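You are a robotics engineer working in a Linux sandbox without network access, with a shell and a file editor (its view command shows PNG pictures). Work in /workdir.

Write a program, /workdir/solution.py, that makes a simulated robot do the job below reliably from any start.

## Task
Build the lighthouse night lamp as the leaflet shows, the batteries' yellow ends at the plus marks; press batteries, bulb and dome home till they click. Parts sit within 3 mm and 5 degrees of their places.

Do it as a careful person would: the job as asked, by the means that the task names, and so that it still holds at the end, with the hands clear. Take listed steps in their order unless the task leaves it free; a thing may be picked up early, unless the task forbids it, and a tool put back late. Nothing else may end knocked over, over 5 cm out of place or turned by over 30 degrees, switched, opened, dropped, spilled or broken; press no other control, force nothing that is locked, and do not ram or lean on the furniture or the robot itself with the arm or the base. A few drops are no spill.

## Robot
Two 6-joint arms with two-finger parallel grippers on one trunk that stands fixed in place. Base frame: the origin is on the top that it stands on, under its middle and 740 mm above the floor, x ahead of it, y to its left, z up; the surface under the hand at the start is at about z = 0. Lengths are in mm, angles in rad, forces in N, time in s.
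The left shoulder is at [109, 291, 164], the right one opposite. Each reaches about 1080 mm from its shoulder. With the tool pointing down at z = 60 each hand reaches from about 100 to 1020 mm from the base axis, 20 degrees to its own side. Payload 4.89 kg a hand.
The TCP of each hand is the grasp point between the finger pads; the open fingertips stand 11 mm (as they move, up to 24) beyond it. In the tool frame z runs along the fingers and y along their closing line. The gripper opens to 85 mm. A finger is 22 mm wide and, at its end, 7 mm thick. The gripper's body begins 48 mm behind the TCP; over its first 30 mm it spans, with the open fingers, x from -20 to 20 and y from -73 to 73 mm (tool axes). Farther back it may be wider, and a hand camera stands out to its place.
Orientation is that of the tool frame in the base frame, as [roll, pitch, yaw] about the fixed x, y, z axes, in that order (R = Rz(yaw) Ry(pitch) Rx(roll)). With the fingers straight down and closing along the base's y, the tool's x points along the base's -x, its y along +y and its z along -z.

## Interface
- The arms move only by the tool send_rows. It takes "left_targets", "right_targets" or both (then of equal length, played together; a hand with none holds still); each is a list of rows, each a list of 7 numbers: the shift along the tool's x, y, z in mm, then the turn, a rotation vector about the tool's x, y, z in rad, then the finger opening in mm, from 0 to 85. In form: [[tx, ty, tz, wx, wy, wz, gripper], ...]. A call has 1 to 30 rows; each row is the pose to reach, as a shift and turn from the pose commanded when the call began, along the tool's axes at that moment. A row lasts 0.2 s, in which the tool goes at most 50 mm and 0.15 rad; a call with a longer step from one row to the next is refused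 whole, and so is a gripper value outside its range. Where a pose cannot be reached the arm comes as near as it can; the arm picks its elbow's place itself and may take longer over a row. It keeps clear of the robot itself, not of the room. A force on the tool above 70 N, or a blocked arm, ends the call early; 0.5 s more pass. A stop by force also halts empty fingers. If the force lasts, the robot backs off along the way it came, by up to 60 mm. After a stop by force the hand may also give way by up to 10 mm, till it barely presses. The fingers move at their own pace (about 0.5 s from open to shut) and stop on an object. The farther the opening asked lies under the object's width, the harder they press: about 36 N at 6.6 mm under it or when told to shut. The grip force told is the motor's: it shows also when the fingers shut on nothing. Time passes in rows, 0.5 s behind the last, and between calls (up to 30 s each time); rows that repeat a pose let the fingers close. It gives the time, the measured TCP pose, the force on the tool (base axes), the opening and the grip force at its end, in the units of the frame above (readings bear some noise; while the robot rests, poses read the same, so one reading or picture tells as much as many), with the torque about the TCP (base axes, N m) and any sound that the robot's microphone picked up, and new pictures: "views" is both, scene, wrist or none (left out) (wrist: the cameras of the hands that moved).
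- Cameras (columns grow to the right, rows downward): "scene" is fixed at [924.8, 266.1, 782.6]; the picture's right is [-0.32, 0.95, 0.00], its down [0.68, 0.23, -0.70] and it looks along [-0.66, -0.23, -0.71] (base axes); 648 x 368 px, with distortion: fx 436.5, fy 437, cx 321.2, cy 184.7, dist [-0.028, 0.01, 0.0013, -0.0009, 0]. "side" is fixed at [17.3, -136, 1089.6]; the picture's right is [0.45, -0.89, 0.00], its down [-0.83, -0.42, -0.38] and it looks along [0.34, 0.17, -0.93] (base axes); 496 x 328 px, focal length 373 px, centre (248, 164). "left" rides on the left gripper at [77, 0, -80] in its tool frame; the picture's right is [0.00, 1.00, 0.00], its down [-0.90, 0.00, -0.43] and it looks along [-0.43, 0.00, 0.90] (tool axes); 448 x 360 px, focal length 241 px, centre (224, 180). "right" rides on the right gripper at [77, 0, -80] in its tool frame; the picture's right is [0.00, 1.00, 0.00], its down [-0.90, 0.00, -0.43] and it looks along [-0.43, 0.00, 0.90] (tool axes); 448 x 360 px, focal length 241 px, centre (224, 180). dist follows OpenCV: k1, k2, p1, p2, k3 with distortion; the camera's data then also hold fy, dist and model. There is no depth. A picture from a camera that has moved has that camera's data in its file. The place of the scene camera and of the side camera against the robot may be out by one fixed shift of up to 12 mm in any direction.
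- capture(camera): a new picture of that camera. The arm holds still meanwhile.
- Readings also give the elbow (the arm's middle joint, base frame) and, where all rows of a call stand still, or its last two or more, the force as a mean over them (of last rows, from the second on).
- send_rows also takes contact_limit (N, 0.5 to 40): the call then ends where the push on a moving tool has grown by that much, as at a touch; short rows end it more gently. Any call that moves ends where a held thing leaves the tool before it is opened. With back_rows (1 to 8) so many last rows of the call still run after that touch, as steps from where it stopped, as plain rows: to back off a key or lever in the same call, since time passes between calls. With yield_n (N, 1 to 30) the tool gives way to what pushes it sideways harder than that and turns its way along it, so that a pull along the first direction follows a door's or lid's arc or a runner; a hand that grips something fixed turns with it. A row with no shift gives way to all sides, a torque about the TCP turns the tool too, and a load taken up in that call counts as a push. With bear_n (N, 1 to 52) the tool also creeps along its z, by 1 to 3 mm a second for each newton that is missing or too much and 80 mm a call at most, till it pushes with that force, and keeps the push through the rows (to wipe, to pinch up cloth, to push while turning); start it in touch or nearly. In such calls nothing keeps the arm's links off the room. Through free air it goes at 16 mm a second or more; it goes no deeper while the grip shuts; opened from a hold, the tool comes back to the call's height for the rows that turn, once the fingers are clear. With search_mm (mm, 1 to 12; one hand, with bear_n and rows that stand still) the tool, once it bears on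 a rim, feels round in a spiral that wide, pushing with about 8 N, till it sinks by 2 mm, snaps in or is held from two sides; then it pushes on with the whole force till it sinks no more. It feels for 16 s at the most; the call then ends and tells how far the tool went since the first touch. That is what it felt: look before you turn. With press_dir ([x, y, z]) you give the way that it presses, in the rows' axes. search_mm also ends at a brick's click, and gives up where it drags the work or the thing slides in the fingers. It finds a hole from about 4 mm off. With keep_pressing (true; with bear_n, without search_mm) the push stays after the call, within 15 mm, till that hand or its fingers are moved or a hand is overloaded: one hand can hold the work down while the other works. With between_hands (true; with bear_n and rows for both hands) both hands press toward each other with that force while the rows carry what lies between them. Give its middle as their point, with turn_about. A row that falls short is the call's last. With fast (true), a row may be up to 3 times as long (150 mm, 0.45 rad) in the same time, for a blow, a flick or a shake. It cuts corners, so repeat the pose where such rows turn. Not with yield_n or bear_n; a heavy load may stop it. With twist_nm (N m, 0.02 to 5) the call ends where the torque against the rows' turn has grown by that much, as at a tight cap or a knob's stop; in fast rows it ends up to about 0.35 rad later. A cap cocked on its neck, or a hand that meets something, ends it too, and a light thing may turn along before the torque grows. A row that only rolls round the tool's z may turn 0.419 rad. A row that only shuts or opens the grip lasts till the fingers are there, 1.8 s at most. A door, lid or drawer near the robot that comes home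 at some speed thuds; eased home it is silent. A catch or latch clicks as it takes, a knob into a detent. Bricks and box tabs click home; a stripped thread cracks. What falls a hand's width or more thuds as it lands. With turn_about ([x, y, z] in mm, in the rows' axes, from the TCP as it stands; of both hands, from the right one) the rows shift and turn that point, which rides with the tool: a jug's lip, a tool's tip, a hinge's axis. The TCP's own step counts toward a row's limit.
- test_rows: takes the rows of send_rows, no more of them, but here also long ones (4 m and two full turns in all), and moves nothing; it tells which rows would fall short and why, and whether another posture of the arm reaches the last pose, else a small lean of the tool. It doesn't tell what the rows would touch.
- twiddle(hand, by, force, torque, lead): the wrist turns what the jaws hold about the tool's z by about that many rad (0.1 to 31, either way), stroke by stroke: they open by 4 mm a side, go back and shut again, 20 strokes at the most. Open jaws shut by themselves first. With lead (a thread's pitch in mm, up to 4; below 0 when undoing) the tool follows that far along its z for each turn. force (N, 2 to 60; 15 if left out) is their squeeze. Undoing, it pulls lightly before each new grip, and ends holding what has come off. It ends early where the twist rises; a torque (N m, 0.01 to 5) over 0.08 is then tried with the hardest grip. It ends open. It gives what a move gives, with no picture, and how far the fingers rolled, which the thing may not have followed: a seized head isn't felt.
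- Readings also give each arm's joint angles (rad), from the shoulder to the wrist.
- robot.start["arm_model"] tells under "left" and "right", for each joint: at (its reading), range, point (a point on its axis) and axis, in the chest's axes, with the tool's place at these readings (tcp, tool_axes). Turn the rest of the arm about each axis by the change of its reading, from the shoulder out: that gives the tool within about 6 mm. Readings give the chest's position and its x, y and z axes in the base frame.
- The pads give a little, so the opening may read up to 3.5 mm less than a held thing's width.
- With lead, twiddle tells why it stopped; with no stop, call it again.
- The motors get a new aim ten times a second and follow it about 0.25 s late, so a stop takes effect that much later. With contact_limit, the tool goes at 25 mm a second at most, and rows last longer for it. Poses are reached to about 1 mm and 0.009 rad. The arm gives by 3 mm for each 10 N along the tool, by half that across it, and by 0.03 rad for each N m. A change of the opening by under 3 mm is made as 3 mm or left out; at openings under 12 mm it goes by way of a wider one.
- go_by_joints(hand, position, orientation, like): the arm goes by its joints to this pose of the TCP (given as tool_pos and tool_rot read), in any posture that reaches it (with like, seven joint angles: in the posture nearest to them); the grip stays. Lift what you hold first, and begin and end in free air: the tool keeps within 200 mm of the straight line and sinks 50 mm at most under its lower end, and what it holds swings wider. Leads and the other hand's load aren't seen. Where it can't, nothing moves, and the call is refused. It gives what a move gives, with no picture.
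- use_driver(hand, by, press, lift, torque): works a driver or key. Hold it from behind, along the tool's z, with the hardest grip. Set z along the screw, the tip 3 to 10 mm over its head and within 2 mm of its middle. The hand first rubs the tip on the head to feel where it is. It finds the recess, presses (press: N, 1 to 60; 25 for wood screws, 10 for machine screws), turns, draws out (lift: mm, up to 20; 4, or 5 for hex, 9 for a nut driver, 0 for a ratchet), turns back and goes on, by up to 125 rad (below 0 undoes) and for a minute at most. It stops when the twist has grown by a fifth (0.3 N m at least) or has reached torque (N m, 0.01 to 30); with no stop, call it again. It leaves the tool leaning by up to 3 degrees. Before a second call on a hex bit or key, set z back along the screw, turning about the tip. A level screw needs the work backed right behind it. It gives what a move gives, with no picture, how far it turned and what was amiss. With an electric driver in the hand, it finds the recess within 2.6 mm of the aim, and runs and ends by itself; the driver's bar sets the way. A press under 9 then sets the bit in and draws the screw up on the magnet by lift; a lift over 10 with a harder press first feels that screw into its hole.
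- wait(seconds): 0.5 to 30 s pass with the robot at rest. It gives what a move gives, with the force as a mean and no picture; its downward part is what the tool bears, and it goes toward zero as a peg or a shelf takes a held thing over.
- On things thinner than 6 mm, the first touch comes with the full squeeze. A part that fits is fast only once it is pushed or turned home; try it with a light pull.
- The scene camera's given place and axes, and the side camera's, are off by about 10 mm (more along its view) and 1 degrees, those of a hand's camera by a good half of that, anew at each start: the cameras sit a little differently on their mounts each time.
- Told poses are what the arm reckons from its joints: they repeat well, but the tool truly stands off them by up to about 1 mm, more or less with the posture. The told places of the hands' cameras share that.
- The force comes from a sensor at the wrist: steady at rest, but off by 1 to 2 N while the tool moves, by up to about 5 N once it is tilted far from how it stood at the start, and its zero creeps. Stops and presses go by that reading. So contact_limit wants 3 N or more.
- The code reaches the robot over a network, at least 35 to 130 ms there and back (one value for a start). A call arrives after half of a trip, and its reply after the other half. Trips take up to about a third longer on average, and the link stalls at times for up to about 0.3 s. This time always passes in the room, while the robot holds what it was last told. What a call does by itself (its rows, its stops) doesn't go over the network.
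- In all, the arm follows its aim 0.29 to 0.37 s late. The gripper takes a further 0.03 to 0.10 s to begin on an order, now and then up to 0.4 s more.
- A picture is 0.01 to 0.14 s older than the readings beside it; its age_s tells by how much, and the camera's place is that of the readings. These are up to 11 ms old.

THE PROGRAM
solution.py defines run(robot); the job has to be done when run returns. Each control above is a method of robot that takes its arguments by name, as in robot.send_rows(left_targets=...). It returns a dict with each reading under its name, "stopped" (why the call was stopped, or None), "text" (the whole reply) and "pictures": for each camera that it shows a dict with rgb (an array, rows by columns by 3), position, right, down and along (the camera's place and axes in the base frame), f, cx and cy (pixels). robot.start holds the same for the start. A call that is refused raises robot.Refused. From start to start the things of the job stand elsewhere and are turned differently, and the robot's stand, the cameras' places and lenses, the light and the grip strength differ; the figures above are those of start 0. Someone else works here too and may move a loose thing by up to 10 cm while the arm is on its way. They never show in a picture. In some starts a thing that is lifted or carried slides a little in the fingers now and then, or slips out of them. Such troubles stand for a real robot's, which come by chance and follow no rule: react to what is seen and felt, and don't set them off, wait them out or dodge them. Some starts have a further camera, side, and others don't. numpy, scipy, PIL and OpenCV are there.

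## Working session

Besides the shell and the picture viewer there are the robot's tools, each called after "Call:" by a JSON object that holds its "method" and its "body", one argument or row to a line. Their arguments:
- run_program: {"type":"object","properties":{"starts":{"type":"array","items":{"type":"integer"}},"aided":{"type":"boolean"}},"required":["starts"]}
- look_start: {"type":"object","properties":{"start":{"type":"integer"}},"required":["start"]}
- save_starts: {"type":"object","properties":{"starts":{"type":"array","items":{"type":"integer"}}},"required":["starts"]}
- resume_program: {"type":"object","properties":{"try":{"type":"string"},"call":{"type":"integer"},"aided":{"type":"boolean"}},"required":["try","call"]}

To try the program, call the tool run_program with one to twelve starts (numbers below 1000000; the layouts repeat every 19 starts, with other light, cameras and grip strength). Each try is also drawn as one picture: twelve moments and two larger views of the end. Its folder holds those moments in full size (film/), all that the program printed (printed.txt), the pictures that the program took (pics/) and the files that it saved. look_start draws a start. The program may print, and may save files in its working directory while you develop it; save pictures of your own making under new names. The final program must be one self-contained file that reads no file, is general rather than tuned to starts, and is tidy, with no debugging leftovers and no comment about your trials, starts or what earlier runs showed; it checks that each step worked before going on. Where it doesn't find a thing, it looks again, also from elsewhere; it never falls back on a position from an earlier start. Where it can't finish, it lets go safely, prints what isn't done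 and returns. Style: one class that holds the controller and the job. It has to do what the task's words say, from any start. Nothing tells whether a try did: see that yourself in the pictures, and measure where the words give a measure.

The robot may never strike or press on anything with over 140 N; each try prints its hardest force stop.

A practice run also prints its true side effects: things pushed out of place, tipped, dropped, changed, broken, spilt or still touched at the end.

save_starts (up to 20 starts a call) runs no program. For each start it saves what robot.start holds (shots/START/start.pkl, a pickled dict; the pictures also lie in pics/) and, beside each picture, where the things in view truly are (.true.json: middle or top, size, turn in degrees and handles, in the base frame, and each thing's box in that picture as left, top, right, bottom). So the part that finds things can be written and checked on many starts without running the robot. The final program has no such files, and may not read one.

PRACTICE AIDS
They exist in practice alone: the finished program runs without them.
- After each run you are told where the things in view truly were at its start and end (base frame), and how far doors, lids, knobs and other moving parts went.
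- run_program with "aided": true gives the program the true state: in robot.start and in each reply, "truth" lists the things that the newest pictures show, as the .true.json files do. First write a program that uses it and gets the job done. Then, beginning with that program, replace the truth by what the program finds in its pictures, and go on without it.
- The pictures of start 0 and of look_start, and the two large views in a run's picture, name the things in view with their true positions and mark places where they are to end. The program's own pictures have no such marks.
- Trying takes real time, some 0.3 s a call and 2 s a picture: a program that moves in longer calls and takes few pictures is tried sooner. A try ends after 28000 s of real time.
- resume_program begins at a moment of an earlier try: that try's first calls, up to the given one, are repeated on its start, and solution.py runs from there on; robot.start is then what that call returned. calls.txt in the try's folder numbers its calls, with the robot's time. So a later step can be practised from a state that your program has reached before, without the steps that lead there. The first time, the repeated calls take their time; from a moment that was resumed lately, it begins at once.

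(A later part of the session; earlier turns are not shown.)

```bash
cd /workdir && cat src/70_handling.py
```

```text
    # ------------------------------------------------------------------------ planning

    def berth(self, side, tool, wide, narrow, scene, bare):
        """A cost for working at a pose and leaving it upward or backward; infinite if there is no room.

        The open fingers have to clear the scene, and the shut ones the scene without the part (bare).
        """
        ways = [tool] + [way for s in (0.15, 0.45, 1) for way in (shift(0, 0, HOVER * s) @ tool, tool @ shift(0, 0, -BACK * s))]
        joints = [joints_for(side, way) for way in ways]
        if any(q is None for q in joints) or np.abs(np.array(joints) - joints[0]).max() > 1 \
                or self.is_shunned(side, ways[-1]) or self.is_shunned(side, ways[-2]):
            return np.inf
        gap, room = clearance(side, [joints[0]] + joints[1::2], narrow, bare).min(0)
        if gap >= 1.2 and room >= -5:
            gap, room = np.minimum((gap, room), clearance(side, joints[::2], min(wide, OPEN), scene).min(0))
        return np.inf if gap < 1.2 or room < -5 else 0.15 * max(0, 4.5 - gap) + 0.1 * max(0, 14 - room)

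    def plan(self, part, goals, worst=9.0, skews=(0,)):
        """The best arm, grip and goal for bringing a part into one of some poses, given as (cost, pose); or None."""
        part.frame = levelled(part.kind, part.frame)
        full = {side: self.scene(side) for side in SIDES}
        bare = {side: self.scene(side, part) for side in SIDES}
        ends, options, berths, best = {}, [], {}, Record(cost=worst, side=None)
        for grip in grips_on(part.kind, part.frame, skews):
            key = grip.local[:3, :3].round(3).tobytes()
            if key not in ends:
                costs = [(cost + awkwardness(goal @ grip.local), k) for k, (cost, goal) in enumerate(goals)]
                ends[key] = sorted(end for end in costs if end[0] < worst)
            if ends[key]:
                options.append((grip.cost + ends[key][0][0], grip, ends[key]))
        for least, grip, endings in sorted(options, key=lambda option: option[0]):
            if least > best.cost - 0.2:
                break
            for side in SIDES:
                pick = grip_pose(part.kind, part.frame, grip)
                for opening, tightness in ((grip.span + 10, 0), (grip.span + 5, 0.5)):
                    first = grip.cost + tightness + self.berth(side, pick, opening, grip.width, full[side], bare[side])
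                    if np.isfinite(first):
                        first += 0.15 * self.effort(side, joints_for(side, pick))
                        break
                for cost, k in endings:
                    if first + cost >= best.cost:
                        break
                    put = goals[k][1] @ grip.local
                    key = side, grip.width, (put.round(2) + 0.0).tobytes()
                    if key not in berths:
                        berths[key] = self.berth(side, put, grip.width + 6, grip.width, bare[side], bare[side])
                    if np.isfinite(berths[key]):
                        cost += first + berths[key] + 0.08 * abs(joints_for(side, put) - joints_for(side, pick))[5]
                        if cost < best.cost:
                            best = Record(cost=cost, side=side, grip=grip, opening=opening, goal=goals[k][1])
        return best if best.side else None

    def free_spots(self, part, count=3):
        """Level places with room all round, for putting a part down."""
        grid = carry(self.base, [(x, y, 0) for x in range(-340, 341, 15) for y in range(-230, 111, 15)])
        reach = 0.5 * np.hypot(*np.sort(part.kind.size)[1:]) + 6
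        grid[:, 2] = ground(self.base, grid)
        level = np.all([ground(self.base, grid + reach * heading(a)) == grid[:, 2] for a in np.arange(8) * np.pi / 4], 0)
        grid = grid[level & (grid[:, 2] <= BOARD_TOP)]
        walls = [solid for solid in self.obstacles(part) if top_of(solid) > BOARD_TOP + 1]
        room = np.min([distance_to(solid, grid + 8 * Z) for solid in walls], 0) - reach
        apart = np.min([np.linalg.norm((grid - foot)[:, :2], axis=1) for foot in (0 * X, SHOULDER, SHOULDER * MIRROR["left"])], 0)
        merits = np.minimum(room, 45) + 0.5 * np.minimum(apart, 230) - 0.03 * np.linalg.norm(grid - part.frame[:3, 3], axis=1)
        chosen = []
        for k in np.argsort(-merits):
            if room[k] > 8 and len(chosen) < count and all(np.linalg.norm(grid[k] - other) > 70 for other in chosen):
                chosen.append(grid[k])
        return chosen

    def righting_cost(self, part, frame, up):
        """A cost for taking a part that lies in a pose from the side that has to come up (in its own axes)."""
        top = (frame[:3, :3] @ up) * [1, 1, 0]
        if np.linalg.norm(top) < 0.3:
            return 0.0
        along, closing = -unit(unit(top) + Z), unit(np.cross(top, Z))
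        place = carry(frame, part.kind.centre) - 32 * along
        tools = [pose(np.column_stack([np.cross(line, along), line, along]), place) for line in (closing, -closing)]
        scenes = {side: self.scene(side, part) for side in SIDES}
        costs = [min(self.berth(side, tool, 40, 40, scenes[side], scenes[side]), 3) for side in SIDES for tool in tools]
        return min(costs) + 0.3 * np.mean(costs)

    def plan_regrip(self, part, wanted):
        """A way to put a part down so that it can be taken better: as it is to sit, or else on the way there."""
        kind = part.kind
        rests = sorted(kind.rests, key=lambda rest: angle_between(rest[2, :3], wanted[2, :3]))
        tries = [(rank, rest, (0,)) for rank, rest in enumerate(rests)]
        if kind.size[2] > 1.5 * kind.size[0] and abs(part.frame[2, 2]) < 0.75:
            tries += [(rank, rest, (-0.35, 0.35, -0.7, 0.7)) for rank, rest, _ in tries if abs(rest[2, 2]) < 0.1]
        for rank, rest, skews in tries:
            # The bulb stands only in its holder, and may be let go a little above its seat there.
            in_holder = kind.name == "bulb" and rank == 0
            for spot in [carry(self.holder.frame, (HOLDER_SEAT + 2.5) * Z)] if in_holder else self.free_spots(part, 2):
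                goals = []
                for spin in SPINS:
                    goal = shift(*spot) @ turn(Z * yaw_of(self.base)) @ spin @ rest
                    off = min(np.linalg.norm(turn_between(form, wanted)) for form in alike(kind, goal))
                    cost = self.righting_cost(part, goal, wanted[2, :3]) if rank else 0.4 * off
                    goals += [(cost, form) for form in (alike(kind, goal) if abs(goal[2, 2]) < 0.99 else [goal])]
                found = self.plan(part, goals, 14.0 if any(skews) else 10.5 if rank else 7.5, skews)
                if found:
                    found.in_holder = in_holder
                    return found
        return None

    # ------------------------------------------------------------------------ handling

    def holding(self):
        """Whether the fingers still have the part between them."""
        return self.width(self.held.side) > self.opening[self.held.side] + 1.2

    def take(self, part, plan, views):
        """Grips a part and lifts it; tells whether the hand has it."""
        side, grip, kind = plan.side, plan.grip, part.kind
        ready = grip_pose(kind, part.frame, grip) @ shift(0, 0, -BACK)
        self.set_fingers(side, plan.opening)
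        if not self.travel(side, joints_for(side, ready)):
            self.shunned.append((side, ready))
            return False
        view, others = self.picture(side), self.known(part)
        slack = [2, 2, 1, 0.04, 0.04, 0.04] if part.rest is None else [2, 2, 1e-3, 1e-4, 1e-4, 0.04]
        found = fit(kind.shape, part.frame, views + [view] * 2, others, slack, (5, 3, 2))
        self.dev_part('last', part, found, views + [view]) #DEV
        last = judge(kind.shape, found.frame, [view], others)
        if last.score < 0.33 and last.shown > 0.35 or misfit(kind, found.frame, part.frame).aside > 4:
            return False
        part.frame, tool = found.frame, grip_pose(kind, found.frame, grip)
        if not self.in_reach(side, [tool, shift(0, 0, HOVER) @ tool]):
            self.shunned.append((side, ready))
            return False
        self.line(side, tool @ shift(0, 0, -BACK * 0.75))
        if not self.line(side, tool, 5, contact_limit=7):
            self.trim(side, tool)
        if np.linalg.norm(self.tool(side)[:3, 3] - tool[:3, 3]) < 2.5:
            self.set_fingers(side, grip.width - 7)
            miss = carry(inverse(self.tool(side)), tool[:3, 3])
            self.say('  gripped', self.width(side), grip.width, miss.round(1), self.reading[side + '_ft_force'], self.reading[side + '_grasp_force']) #DEV
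            if grip.width - 4 < self.width(side) < grip.span + 2.5:
                local = shift(miss[0], 0, miss[2]) @ inverse(grip.local)
                self.held = Record(side=side, part=part, width=self.width(side), local=local, gripped=local,
                                   origin=tool @ inverse(grip.local))
                self.line(side, shift(0, 0, HOVER) @ self.tool(side), 10)
                return self.holding()
        self.draw_back(side, plan.opening)
        return False

    def draw_back(self, side, opening):
        self.set_fingers(side, opening)
        self.line(side, self.tool(side) @ shift(0, 0, -BACK), 12)

    def let_go(self):
        """Opens the fingers and draws the hand back."""
        held, self.held = self.held, None
        held.part.frame, held.part.rest = self.tool(held.side) @ held.local, None
        self.draw_back(held.side, held.width + 6)

    def look_held(self):
        """Sees how the part sits in the fingers; gives the view, or None if it is gone or sits badly."""
        held, kind = self.held, self.held.part.kind
        view = self.picture(held.side)
        if not self.holding():
            return None
        axes, frame = view.tool[:3, :3], view.tool @ held.gripped
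        roll = 0.08 if kind.folds == 4 and abs(held.gripped[2, 2]) > 0.95 else 0.01
        found = fit(kind.shape, frame, [view], [], [0.5, 0.3, 0.6, 0.01, 0.015, roll], (5, 3, 2), axes)
        middle = carry(frame, kind.centre)
        starts = [shift(*(middle - sag * Z)) @ turn(axes[:, 1] * tilt) @ shift(*-middle) @ frame
                  for sag in (0, 2.5, 5, 8, 12) for tilt in (0, 0.14, -0.14)]
        slid = max((fit(kind.shape, start, [view], [], [1.2, 0.3, 2, 0.01, 0.06, roll], (5, 3, 2), axes) for start in starts),
                   key=lambda f: f.score)
        self.dev_hold(found, slid, view) #DEV
        if slid.score > found.score + 0.08:
            found = slid
            held.gripped = inverse(view.tool) @ found.frame
        held.local = inverse(view.tool) @ found.frame
        view.carried = [Record(shape=kind.shape, frame=found.frame)]
        return view if found.score > 0.35 or found.shown < 0.3 else None

    def carry_to(self, goal):
        """Brings the held part to hover over a pose; tells whether it got there."""
        side, hover = self.held.side, self.hold_at(goal, HOVER)
        joints = joints_for(side, hover)
        if joints is not None and self.travel(side, joints):
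            return self.holding()
        if self.holding():
            self.shunned.append((side, hover))
        return False

    def hold_at(self, goal, height=0.0):
        """The tool's pose that has the held part so high over a pose."""
        return shift(0, 0, height) @ goal @ inverse(self.held.local)

    def height_over(self, goal):
        return self.tool(self.held.side)[2, 3] - self.hold_at(goal)[2, 3]

    def feel_down(self, goal, lowest=-2.5):
        """Lowers the held part slowly till it touches; gives its height over a pose."""
        side = self.held.side
        self.play(side, glide(self.tool(side), self.hold_at(goal, lowest), 0.8)[1:], 0.81, contact_limit=4)
        self.say('  felt', round(self.height_over(goal), 2), self.reading[side + '_ft_force'], (self.reading['stopped'] or '')[:18], self.sound()) #DEV
        return self.height_over(goal)

    def set_down(self, goal):
        """Puts the held part on the table or the board; tells whether it did."""
        side = self.held.side
        if not self.carry_to(goal):
            return False
        self.look_held()
        if not self.holding() or self.line(side, self.hold_at(goal, 7), 10, contact_limit=6) and self.height_over(goal) > 14:
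            return False
        self.feel_down(goal, -6)
        self.let_go()
        return True

    def unload(self):
        """Frees the hand after a step has failed: puts the part back, or notes that it has slipped out."""
        held, side = self.held, self.held.side
        part = held.part
        if self.holding():
            self.line(side, shift(0, 0, 25) @ self.tool(side), 8)
            level = shift(0, 0, -ground(self.base, held.origin[:3, 3])) @ held.origin
            spots = [shift(*(spot - level[:3, 3] * [1, 1, 0])) @ level for spot in self.free_spots(part)]
            for goal in [held.origin] + spots:
                if self.holding() and self.set_down(goal):
                    return
        if self.holding():
            self.line(side, shift(0, 0, -self.tool(side)[2, 3]) @ self.tool(side), 3, contact_limit=5)
            return self.let_go()
        self.say('LOST', part.kind.name, (self.tool(side) @ held.local)[:3, 3].round()) #DEV
        self.held, part.frame, part.near = None, None, (self.tool(side) @ held.local)[:3, 3]
        self.draw_back(side, held.width + 6)

    # ------------------------------------------------------------------------ building

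    def footing(self, part):
        """The built part that a part sits on, or else the base."""
        for other in self.parts:
            if other.place is not None and other.kind.name == FOOTINGS.get(part.kind.name):
                return other
        return Record(shape=BASE_SHAPE, frame=self.base, place=np.eye(4))

    def aim(self, below, goal, views):
        """Shifts a goal by how far the views show what is below it off where it should be."""
        nominal = self.base @ below.place
        others = [thing for thing in self.known() if thing.shape is not below.shape]
        slack = [2, 2, 0.5, 1e-4, 1e-4, 0.01 if np.ptp(below.shape.points[:, 0]) > 70 else 1e-4]
        found = fit(below.shape, below.frame, views, others, slack, (5, 3, 2))
        self.dev_aim(below, found, nominal, views, others) #DEV
        return (found.frame if found.score > 0.3 else below.frame) @ inverse(nominal) @ goal

    def insert(self, below, nominal, depth, catch):
        """Sets the held part into a seat, trying round it by touch; gives the pose at which it went in, or None."""
        side = self.held.side
        views = [self.look_held() if self.carry_to(nominal) else None]
        if not views[0]:
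            return None
        self.line(side, self.hold_at(self.aim(below, nominal, views), depth + 9), 10, contact_limit=6)
        for number, (ahead, aside) in enumerate(PROBES):
            if number % 6 == 0:
                views.append(self.look_held())
                if not views[-1]:
                    return None
                goal = self.aim(below, nominal, views[:2])
            closing = unit(self.tool(side)[:3, 1] * [1, 1, 0])
            tried = shift(*(ahead * np.cross(Z, closing) + aside * closing)) @ goal
            above = self.hold_at(tried, max(depth + 3, min(self.height_over(goal), depth + 5)))
            self.line(side, above, 3)
            self.trim(side, above)
            height = self.feel_down(tried)
            if not self.holding():
                return None
            if height < (depth + catch) / 2 + 0.3 or self.heard_click:
                self.say('  in at', (ahead, aside), tried[:3, 3].round(1)) #DEV
                return tried
            self.line(side, shift(0, 0, max(3, depth + 3 - height)) @ self.tool(side), 3)
        return None

    def press(self, side, forces):
        """Pushes down harder and harder till a click is heard, and takes the push off again."""
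        for force in forces:
            if not self.heard_click:
                self.send(side, [self.tool(side)] * 6, bear_n=force, press_dir=(-self.tool(side)[2, :3]).tolist())
                self.say('  pressed', force, self.tool(side)[:3, 3].round(1), self.reading[side + '_ft_force'], self.width(side), self.sound()) #DEV
        for _ in range(6):
            push = self.reading[side + "_ft_force"][2]
            if push > 4:
                self.send(side, [shift(0, 0, 0.25 * push) @ self.tool(side)])

    def press_with_tips(self, part):
        """Pushes a part that sits in its seat home with the shut fingers."""
        middle = carry(part.frame, part.kind.centre)
        top = carry(part.frame, part.shape.points)[:, 2].max()
        options = []
        for side, spin in itertools.product(SIDES, SPINS[::3]):
            tool = shift(middle[0], middle[1], top + fingertip(0)) @ turn(Z * yaw_of(self.base)) @ spin @ turn(Y * np.pi)
            cost = self.berth(side, tool, 0, 0, self.scene(side, part), self.scene(side, part))
            if np.isfinite(cost):
                options.append((cost + self.effort(side, joints_for(side, tool)), side, tool))
        for _, side, tool in sorted(options, key=lambda option: option[0])[:4]:
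            if self.travel(side, joints_for(side, shift(0, 0, 30) @ tool)):
                self.set_fingers(side, 0)
                self.line(side, shift(0, 0, 6) @ tool, 8, contact_limit=6)
                self.trim(side, shift(0, 0, 6) @ tool)
                self.line(side, shift(0, 0, -9) @ tool, 1.5, contact_limit=4)
                self.press(side, (20, 32, 43, 52))
                self.line(side, shift(0, 0, BACK) @ tool, 10)
                return

    def sits(self, part, goal, above=2.0):
        off = misfit(part.kind, part.frame, goal)
        return off.aside < 2.4 and -3 < off.above < above and off.angle < 4 * DEG

    def confirm(self, part, goal, side):
        """Whether the hand that has just let go of a part sees it in its place."""
        view = self.picture(side)
        found = fit(part.shape, part.frame, [view], self.known(part), [2, 2, 0.3, 0.02, 0.02, 0.05], (5, 3, 2))
        self.dev_part('built', part, found, [view]) #DEV
        off = misfit(part.kind, found.frame, goal)
        return found.score > LIKELY and off.aside < 2.4 and off.angle < 4 * DEG

    def bring(self, part, goal, views):
        """Takes a loose part to its place, or a step nearer to it; tells whether it is seen in its place then."""
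        kind, forms = part.kind, [(0, form) for form in alike(part.kind, goal)]
        if kind.name == "tube" and abs(part.frame[2, 2]) < 0.5:
            ends = part.frame, part.frame @ shift(0, 0, kind.size[2]) @ turn(Y * np.pi)
            part.frame = min(ends, key=lambda frame: self.righting_cost(part, frame, Z))
        direct = self.plan(part, forms, 3.0) if part.rest is not None else None
        if part.rest is not None and not direct and angle_between(part.frame[2, :3], goal[2, :3]) < 0.1 and part.staged:
            direct = self.plan(part, forms)
        plan = direct or self.plan_regrip(part, goal)
        if not plan:
            plan = direct = self.plan(part, forms)
        self.dev_plan(part, plan, direct) #DEV
        if not plan:
            self.shunned = []
        elif self.take(part, plan, views):
            self.heard_click = part.clicked = False
            if direct:
                seat = self.insert(self.footing(part), plan.goal, kind.depth, kind.catch)
                if seat is not None:
                    if kind.catch:
                        self.press(plan.side, (12, 22))
                    self.let_go()
                    part.frame, part.clicked = seat @ inverse(plan.goal) @ goal, self.heard_click
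                    return (part.clicked or not kind.catch) and self.confirm(part, goal, plan.side)
            elif not plan.in_holder:
                part.staged = self.set_down(plan.goal)
            elif self.insert(self.holder, shift(0, 0, -2.5) @ plan.goal, 8 - HOLDER_SEAT, 1.0) is not None:
                self.let_go()
                part.staged = True
        if self.held:
            self.unload()
            if part.frame is None and np.linalg.norm((part.near - goal[:3, 3])[:2]) < 12:
                part.frame = goal
        return False

    def mount(self, kind, place):
        """Puts a part of some kind in one of its places."""
        loose = [part for part in self.parts if part.kind is kind and part.place is None]
        goal = self.base @ place
        part = min(loose, key=lambda p: np.inf if p.frame is None else np.linalg.norm((p.frame - goal)[:3, 3]))
        for _ in range(14):
            views = self.locate(part)
            if kind.catch and not part.clicked and self.sits(part, goal, kind.catch + 2):
                self.heard_click = False
                self.press_with_tips(part)
                part.clicked = self.heard_click
                views = self.locate(part)
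            if self.sits(part, goal) and (part.clicked or not kind.catch) or self.bring(part, goal, views):
                way = carry(part.frame, kind.centre) - carry(goal, kind.centre)
                part.place, part.frame = place, shift(way[0], way[1], 0) @ goal
                self.say('PLACED', kind.name, self.dev_truth(kind, part.frame)) #DEV
                return
        raise RuntimeError(f"the {kind.name} cannot be put in its place")

    def build(self):
        self.survey()
        for kind in KIT:
            for place in kind.places:
                self.mount(kind, place)
        self.dev_final() #DEV
        for side in SIDES:
            self.park(side)

#DEVCODE

def run(robot):
    builder = LampBuilder(robot)
    try:
        builder.build()
    finally: #DEV
        builder.dev_end() #DEV
```

```bash
cd /workdir && cat src/10_geometry.py src/30_shapes.py src/35_kit.py
```

```text
"""Builds the lighthouse night lamp with two arms and their hand cameras.

Lengths are in mm, angles in rad and forces in N. A pose is a 4 x 4 matrix.
"""
import itertools
import re
from functools import lru_cache
from types import SimpleNamespace as Record

import cv2
import numpy as np
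from scipy.spatial import ConvexHull
from scipy.spatial.distance import cdist
from scipy.spatial.transform import Rotation

# ---------------------------------------------------------------------------- poses

X, Y, Z = np.eye(3)
DEG = np.pi / 180


def pose(rotation=np.eye(3), place=(0, 0, 0)):
    result = np.eye(4)
    result[:3, :3], result[:3, 3] = rotation, place
    return result


def shift(x, y, z):
    return pose(place=(x, y, z))


def turn(vector):
    return pose(cv2.Rodrigues(np.array(vector, float))[0])


def inverse(frame):
    return pose(frame[:3, :3].T, -frame[:3, :3].T @ frame[:3, 3])


def carry(frame, points):
    return np.asarray(points, float) @ frame[:3, :3].T + frame[:3, 3]


def unit(vector):
    return vector / (np.linalg.norm(vector, axis=-1, keepdims=True) + 1e-12)


def angle_between(a, b):
    return float(np.arccos(np.clip(unit(a) @ unit(b), -1, 1)))


def turn_between(a, b):
    """The rotation vector that leads from pose a to pose b, in a's axes."""
    return Rotation.from_matrix(a[:3, :3].T @ b[:3, :3]).as_rotvec()


def swing(a, b):
    """The least turn that brings direction a onto direction b."""
    axis = np.cross(a, b)
    if np.linalg.norm(axis) < 1e-9:
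        axis = np.cross(a, X if abs(a[0]) < 0.9 else Y)
    return turn(unit(axis) * angle_between(a, b))


def heading(angle):
    return np.array([np.cos(angle), np.sin(angle), 0.0])


def yaw_of(frame):
    return float(np.arctan2(frame[1, 0] - frame[0, 1], frame[0, 0] + frame[1, 1]))


def wrap(angle, period=2 * np.pi):
    return (angle + period / 2) % period - period / 2


def glide(a, b, step=4.0):
    """Poses along the straight way from a to b, both included."""
    spin, way = turn_between(a, b), b[:3, 3] - a[:3, 3]
    count = int(max(np.linalg.norm(way) / step, np.linalg.norm(spin) * 330 / step)) + 2
    return [pose((a @ turn(spin * s))[:3, :3], a[:3, 3] + way * s) for s in np.linspace(0, 1, count)]


# ---------------------------------------------------------------------------- solids


def block(low, high):
    low, high = np.array(low, float), np.array(high, float)
    return Record(frame=pose(place=(low + high) / 2), half=(high - low) / 2, round=False, bore=0.0)


def drum(radius, low, high, x=0.0, y=0.0, bore=-np.inf):
    return Record(frame=shift(x, y, (low + high) / 2), half=np.array([radius, radius, (high - low) / 2]), round=True, bore=bore)


def placed(frame, solids):
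    return [Record(frame=frame @ s.frame, half=s.half, round=s.round, bore=s.bore) for s in solids]


def distance_to(solid, points):
    local = np.abs((points - solid.frame[:3, 3]) @ solid.frame[:3, :3])
    if solid.round:
        out = np.hypot(local[..., 0], local[..., 1])
        over = np.stack([np.maximum(out - solid.half[0], solid.bore - out), local[..., 2] - solid.half[2]], -1)
    else:
        over = local - solid.half
    return np.sqrt((np.maximum(over, 0) ** 2).sum(-1)) + np.minimum(over.max(-1), 0)


def top_of(solid):
    return solid.frame[2, 3] + np.abs(solid.frame[2, :3]) @ solid.half


def beads(a, b, count, radius):
    """A string of balls (x, y, z, radius) from a to b."""
    return np.column_stack([np.linspace(a, b, count), np.full(count, float(radius))])


def skin(solids, spacing=7.0):
    """Points spread over the solids' surfaces, as balls without a radius."""
    found = []
    for solid in solids:
        axes = [np.linspace(-h, h, int(2 * h / spacing) + 2) for h in solid.half]
        if solid.round:
            around = np.linspace(0, 2 * np.pi, int(7 * solid.half[0] / spacing) + 6, endpoint=False)
            local = np.array([solid.half[0] * heading(a) + z * Z for a in around for z in axes[2]])
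        else:
            local = np.array(list(itertools.product(*axes)))
            local = local[np.isclose(np.abs(local), solid.half).sum(1) >= 2]
        found.append(carry(solid.frame, local))
    points = np.vstack(found)
    return np.column_stack([points, np.zeros(len(points))])



# ---------------------------------------------------------------------------- what things look like


def piece(colour, points, clear=False, hollow=False, faint=False):
    """A convex piece. A clear one hides nothing; a hollow one has its colour round it; a faint one counts less."""
    hull = ConvexHull(np.array(points, float))
    planes = hull.equations[np.unique(np.round(hull.equations, 3), axis=0, return_index=True)[1]]
    return Record(colour=colour, points=hull.points[hull.vertices], planes=planes, clear=clear, hollow=hollow, faint=faint)


def lathe(colour, profile, at=(0, 0), **traits):
    """A piece turned about z from a profile of (radius, height)."""
    count = 32 if max(r for r, _ in profile) > 10 else 16
    rim = np.array([heading(2 * np.pi * k / count) for k in range(count)]) * (1 + 3.3 / count ** 2)
    return piece(colour, np.vstack([rim * r + (*at, z) for r, z in profile]), **traits)


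def disc(colour, radius, z, at=(0, 0), **traits):
    return lathe(colour, [(radius, z - 0.1), (radius, z + 0.1)], at, **traits)


def slab(colour, xs, ys, zs, frame=np.eye(4), **traits):
    return piece(colour, carry(frame, list(itertools.product(xs, ys, zs))), **traits)


def shape_of(pieces):
    points, opaque = np.vstack([p.points for p in pieces]), [k for k, p in enumerate(pieces) if not p.clear]
    ends, middle = np.cumsum([len(p.points) for p in pieces]), (points.min(0) + points.max(0)) / 2
    return Record(points=points, spans=list(zip([0, *ends[:-1]], ends)), middle=middle,
                  radius=np.linalg.norm(points - middle, axis=1).max(), opaque=np.array(opaque, int),
                  planes=np.vstack([np.zeros((0, 4))] + [pieces[k].planes for k in opaque]).astype(np.float32),
                  firsts=np.cumsum([0] + [len(pieces[k].planes) for k in opaque[:-1]]),
                  colours=np.array([p.colour for p in pieces]), hollow=np.array([p.hollow for p in pieces]),
                  faint=np.array([p.faint for p in pieces]))


# ---------------------------------------------------------------------------- the kit
# A part's frame lies in the middle of its underside. The base's frame has the door's side at -y.

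HOUSE_AT, TOWER_AT, PEGS = (40.0, 16.0), (-64.0, 14.0), ((-22.0, -52.2), (91.0, -52.2))
BOARD_TOP, ISLAND_TOP = 9.0, 20.0
SHORE = ((-54.3, 71.9), (74.9, 69.1), (108.6, 28.9), (111.9, -47.8), (87.9, -71.1), (-18.0, -73.7), (-78.9, -56.3),
         (-106.1, -18.4), (-100.3, 48.2))
HOLDER_AT, HOLDER_SEAT = (-345.0, -100.0), 2.8


def island():
    """The base with its battery holder, as a shape and as solids."""
    middle = shift(*HOUSE_AT, 0)
    shore = [(x, y, ISLAND_TOP) for x, y in SHORE]
    pieces = [slab("blue", (-125, 125), (-85, 85), (0, 6.4)),
              piece("grey", shore + [(1.068 * x, 1.062 * y, 6.4) for x, y in SHORE]),
              piece("grey", shore + [(x, y, z + 0.1) for x, y, z in shore], clear=True),
              lathe("grey", [(24.1, 20), (24.1, 24.2)], TOWER_AT), disc("grey", 23.5, 25.7, TOWER_AT),
              disc("yellow", 4.6, 25.8, TOWER_AT)]
    solids = [block((-125, -85, 0), (125, 85, 6.4)), block((-112, -76, 0), (117, 76, 20)), drum(24.2, 20, 26, *TOWER_AT)]
    for peg in PEGS:
        pieces += [lathe("grey", [(2.6, 20), (2.6, 27.6)], peg), disc("grey", 2.6, 27.6, peg)]
        solids.append(drum(2.6, 20, 28, *peg))
    for s, t in itertools.product((1, -1), repeat=2):
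        pieces.append(slab("white", (30.2 * s, 43.6 * s), (34.9 * t, 39.1 * t), (19.9, 20.1), middle))
        walls = [((15.4 * s, 20.8 * s), (15.5 * t + 8 * u, 15.5 * t + 10.2 * u), (20, 30.8)) for u in (1, -1)]
        walls.append(((29.8 * s, 33.3 * s), (19.2 * t, 26.3 * t), (20, 25.4)))
        if s > 0:
            pieces.append(slab("white", (34.8, 39), (30.3 * t, 43.7 * t), (19.9, 20.1), middle))
        if t > 0:
            walls.append(((25.8 * s, 28.9 * s), (-22.7, 22.7), (20, 32.8)))
        pieces += [slab("black", *wall, middle) for wall in walls]
        solids += placed(middle, [block(np.min(wall, 1), np.max(wall, 1)) for wall in walls])
    return shape_of(pieces), solids


def kind_of(name, pieces, solids, places, grips, tips, folds=0, depth=6.0, catch=0.0, centre=None, usual=(0,)):
    """A kind of part.

    places: where it belongs on the base. grips: (height, width, closing line or None for any).
    tips: the turns, in degrees, that lay it into its other poses of rest. folds: how often it
    looks the same in a turn (0 if always). depth: how far it sinks into its seat.
    catch: how much of that it has to be pressed, till it clicks.
    """
    shape = shape_of(pieces)
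    centre = shape.middle if centre is None else centre * Z
    rests = [turn(np.array(tip) * DEG) @ shift(*-centre) for tip in [0 * Z, *tips]]
    return Record(name=name, shape=shape, colour=pieces[0].colour, solids=solids, places=places, grips=grips, folds=folds,
                  rests=[shift(0, 0, -carry(rest, shape.points)[:, 2].min()) @ rest for rest in rests], depth=depth,
                  catch=catch, centre=centre, usual=usual, skin=skin(solids, 5.0), size=np.ptp(shape.points, axis=0))


def ring(name, colour, radius, level):
    pieces = [lathe(colour, [(radius, 0), (radius - 2, 29.8)]), disc(colour, radius - 2, 29.8),
              lathe(colour, [(radius - 6.2, 29.8), (radius - 6.2, 34.8), (radius - 7.6, 36)]),
              disc(colour, radius - 7.6, 36), disc("yellow", 4.9, 36.1)]
    if colour == "white":
        pieces += [slab("black", (-2.2, 2.2), (radius - 1.7, radius - 0.7), (12.4, 20), turn(Z * k * np.pi / 2)) for k in range(4)]
    return kind_of(name, pieces, [drum(radius, 0, 15), drum(radius - 1, 15, 30), drum(radius - 6, 30, 36)],
                   [shift(*TOWER_AT, ISLAND_TOP + 30 * level)], [(15, 2 * radius - 1, None)], [94 * Y, 180 * Y],
                   4 * (colour == "white"))


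def kit():
    """The kinds of parts in the leaflet's order."""
    house = [slab("white", (-37, 37), (-30, 30), (0, 39.9)),
             slab("white", (-33.6, 33.6), (-26.6, 26.6), (39.8, 39.9), clear=True, hollow=True),
             slab("blue", (-6.1, 6.1), (-30.4, -30), (0.1, 25.3))]
    for s in (1, -1):
        house += [slab("black", (14.3 * s, 27.5 * s), (-30.4, -30), (16, 27.2)),
                  slab("black", (37 * s, 37.4 * s), (-6.6, 6.6), (16, 27.2))]
    gable = ((-32.6, 6.3), (32.6, 6.3), (-32.6, 7.3), (32.6, 7.3), (0, 27))
    roof = [piece("red", [(x, y, z) for x in (-40, 40) for y, z in gable]), slab("grey", (-8, 8), (-7, 7), (15, 45.8)),
            slab("black", (-3.8, 3.8), (-3.8, 3.8), (45.8, 46)), slab("red", (-33, 33), (-26, 26), (0, 6.3), faint=True)]
    slopes = [block((-40, -half, 0), (40, half, top)) for half, top in ((32.6, 12), (24, 17), (16, 22), (8, 27))]
    crown = [(8.6, 11.1), (10.7, 15), (11.2, 21), (11.7, 28), (11.1, 36), (9.0, 44), (5.4, 50), (2.3, 55.6)]
    gallery = [lathe("black", [(27.6, 8.5), (27.6, 12)]), lathe("black", [(20.8, 0), (21, 8.5)]),
               lathe("black", [(27.9, 19.6), (27.9, 20.8)], clear=True), disc("black", 25, 19.8, clear=True, hollow=True),
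               lathe("black", [(13.2, 12), (13.2, 15.6)]), disc("black", 13.2, 16.6), disc("black", 4.6, 16.7)]
    tube = [lathe("glass", [(16.5, 0), (16.5, 31.8)], clear=True), disc("glass", 16.5, 31.8, clear=True, faint=True)]
    tube += [disc("glass", 13.4, z, clear=True, hollow=True, faint=True) for z in (0.1, 31.8)]
    dome = [lathe("red", [(19.2, 4.6), (19.5, 9), (19, 13), (17, 17), (12.3, 21), (4, 24.5)]),
            lathe("red", [(12.6, 0), (12.6, 4.6)]), lathe("red", [(1.7, 22), (1.7, 31.2)])]
    bulb = [lathe("yellow", [(7, 5.2), (7.1, 18), (6.4, 21), (5.2, 23), (2.9, 24.8)]), lathe("grey", [(3.6, 0), (4, 1.2), (4, 5.2)])]
    cell = [lathe("blue", [(6.8, 0.5), (6.8, 32.9)]), lathe("yellow", [(7.1, 32.9), (7.1, 48.4)])]
    cradles = [shift(HOUSE_AT[0] - 25, HOUSE_AT[1] + y, 31) @ turn(Y * np.pi / 2) for y in (15.5, -15.5)]
    top = ISLAND_TOP + 120
    return [
        kind_of("battery", cell, [drum(7, 0, 50)], cradles, [(25, 14, None), (25, 50, Z)], [90 * Y, 180 * Y],
                depth=8.8, catch=4.8, centre=25, usual=[1]),
        kind_of("house", house, [block((-37, -30, 0), (37, 30, 40))], [shift(*HOUSE_AT, ISLAND_TOP)],
                [(24, 60, Y), (24, 74, X)], [90 * X, -90 * X, 90 * Y, -90 * Y, 180 * Y], 1, 5.5),
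        kind_of("roof", roof, slopes + [block((-8, -7, 20), (8, 7, 46))], [shift(*HOUSE_AT, ISLAND_TOP + 34)],
                [(39, 14, Y), (39, 16, X)], [90 * Y, 124 * X], 2, centre=13),
        kind_of("tree", [lathe("green", crown), lathe("brown", [(6.6, 0), (6.6, 11.1)])],
                [drum(6.6, 0, 11), drum(11.7, 11, 44), drum(8, 44, 56)], [shift(*peg, ISLAND_TOP) for peg in PEGS],
                [(29, 23.5, None), (28, 56, Z)], [90 * Y], depth=8.0, usual=[0, 1]),
        ring("widest ring", "red", 29, 0), ring("second widest ring", "white", 27, 1),
        ring("second narrowest ring", "red", 25, 2), ring("narrowest ring", "white", 23, 3),
        kind_of("gallery", gallery, [drum(21, 0, 8.5), drum(27.6, 8.5, 12), drum(13.2, 12, 16.6), drum(28, 12, 21, bore=25)], [shift(*TOWER_AT, top)], [(13, 55.5, None)],
                [90 * Y, 180 * Y], centre=9),
        kind_of("bulb", bulb, [drum(4, 0, 5), drum(7, 5, 25)], [shift(*TOWER_AT, top + 11.5)], 
                [(14, 14, None), (16.5, 14, None), (19, 14, None), (11, 14, None), (12.4, 25, Z)],
                [90 * Y], depth=5.0, catch=1.5, centre=13.5, usual=[0, 1]),
        kind_of("tube", tube, [drum(16.5, 0, 32)], [shift(*TOWER_AT, top + 12)], [(19, 33, None), (23, 33, None)], [90 * Y], depth=4.6, usual=[0, 1]),
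        kind_of("dome", dome, [drum(12.6, 0, 5), drum(19.5, 5, 18), drum(13, 18, 25), drum(2, 25, 32)],
                [shift(*TOWER_AT, top + 39.2)], [(10, 39, None)], [137 * Y], depth=4.8, catch=1.5, centre=12)]


BASE_SHAPE, BASE_SOLIDS = island()
KIT = kit()
BOARD_SOLIDS = [block((-390, -140, -BOARD_TOP), (390, 140, 0)), block((-132, -92, 0), (132, 92, 7)),
                drum(9, 0, 8, *HOLDER_AT), drum(3, 0, 8, -235, -100), drum(3, 0, 8, -170, -100)]
BOARD_SOLIDS += [block((x - 2.5, y - 10.5, 0), (x + 2.5, y + 10.5, 15)) for x in (177, 213) for y in (-57, -105)]
HOLDER_SHAPE = shape_of([lathe("grey", [(9, 0), (9, 8)]), disc("grey", 9, 8), disc("black", 4.3, 8.1)])
LEAFLET_SOLIDS = [block((-4, -214, -30), (150, 214, 300))]
BOARD_SHAPE = shape_of([slab("grey", (x, x + 65), (y, y + 70), (-1, 0)) for x in range(-390, 390, 65) for y in range(-140, 140, 70)])
LEAFLET_SHAPE = shape_of([slab("white", (0, 2), (y, y + 70), (z, z + 74.25)) for y in range(-210, 210, 70) for z in np.arange(4) * 74.25])
FOOTINGS = {"roof": "house", "second widest ring": "widest ring", "second narrowest ring": "second widest ring",
            "narrowest ring": "second narrowest ring", "gallery": "narrowest ring", "bulb": "gallery", "tube": "gallery",
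            "dome": "gallery"}
```

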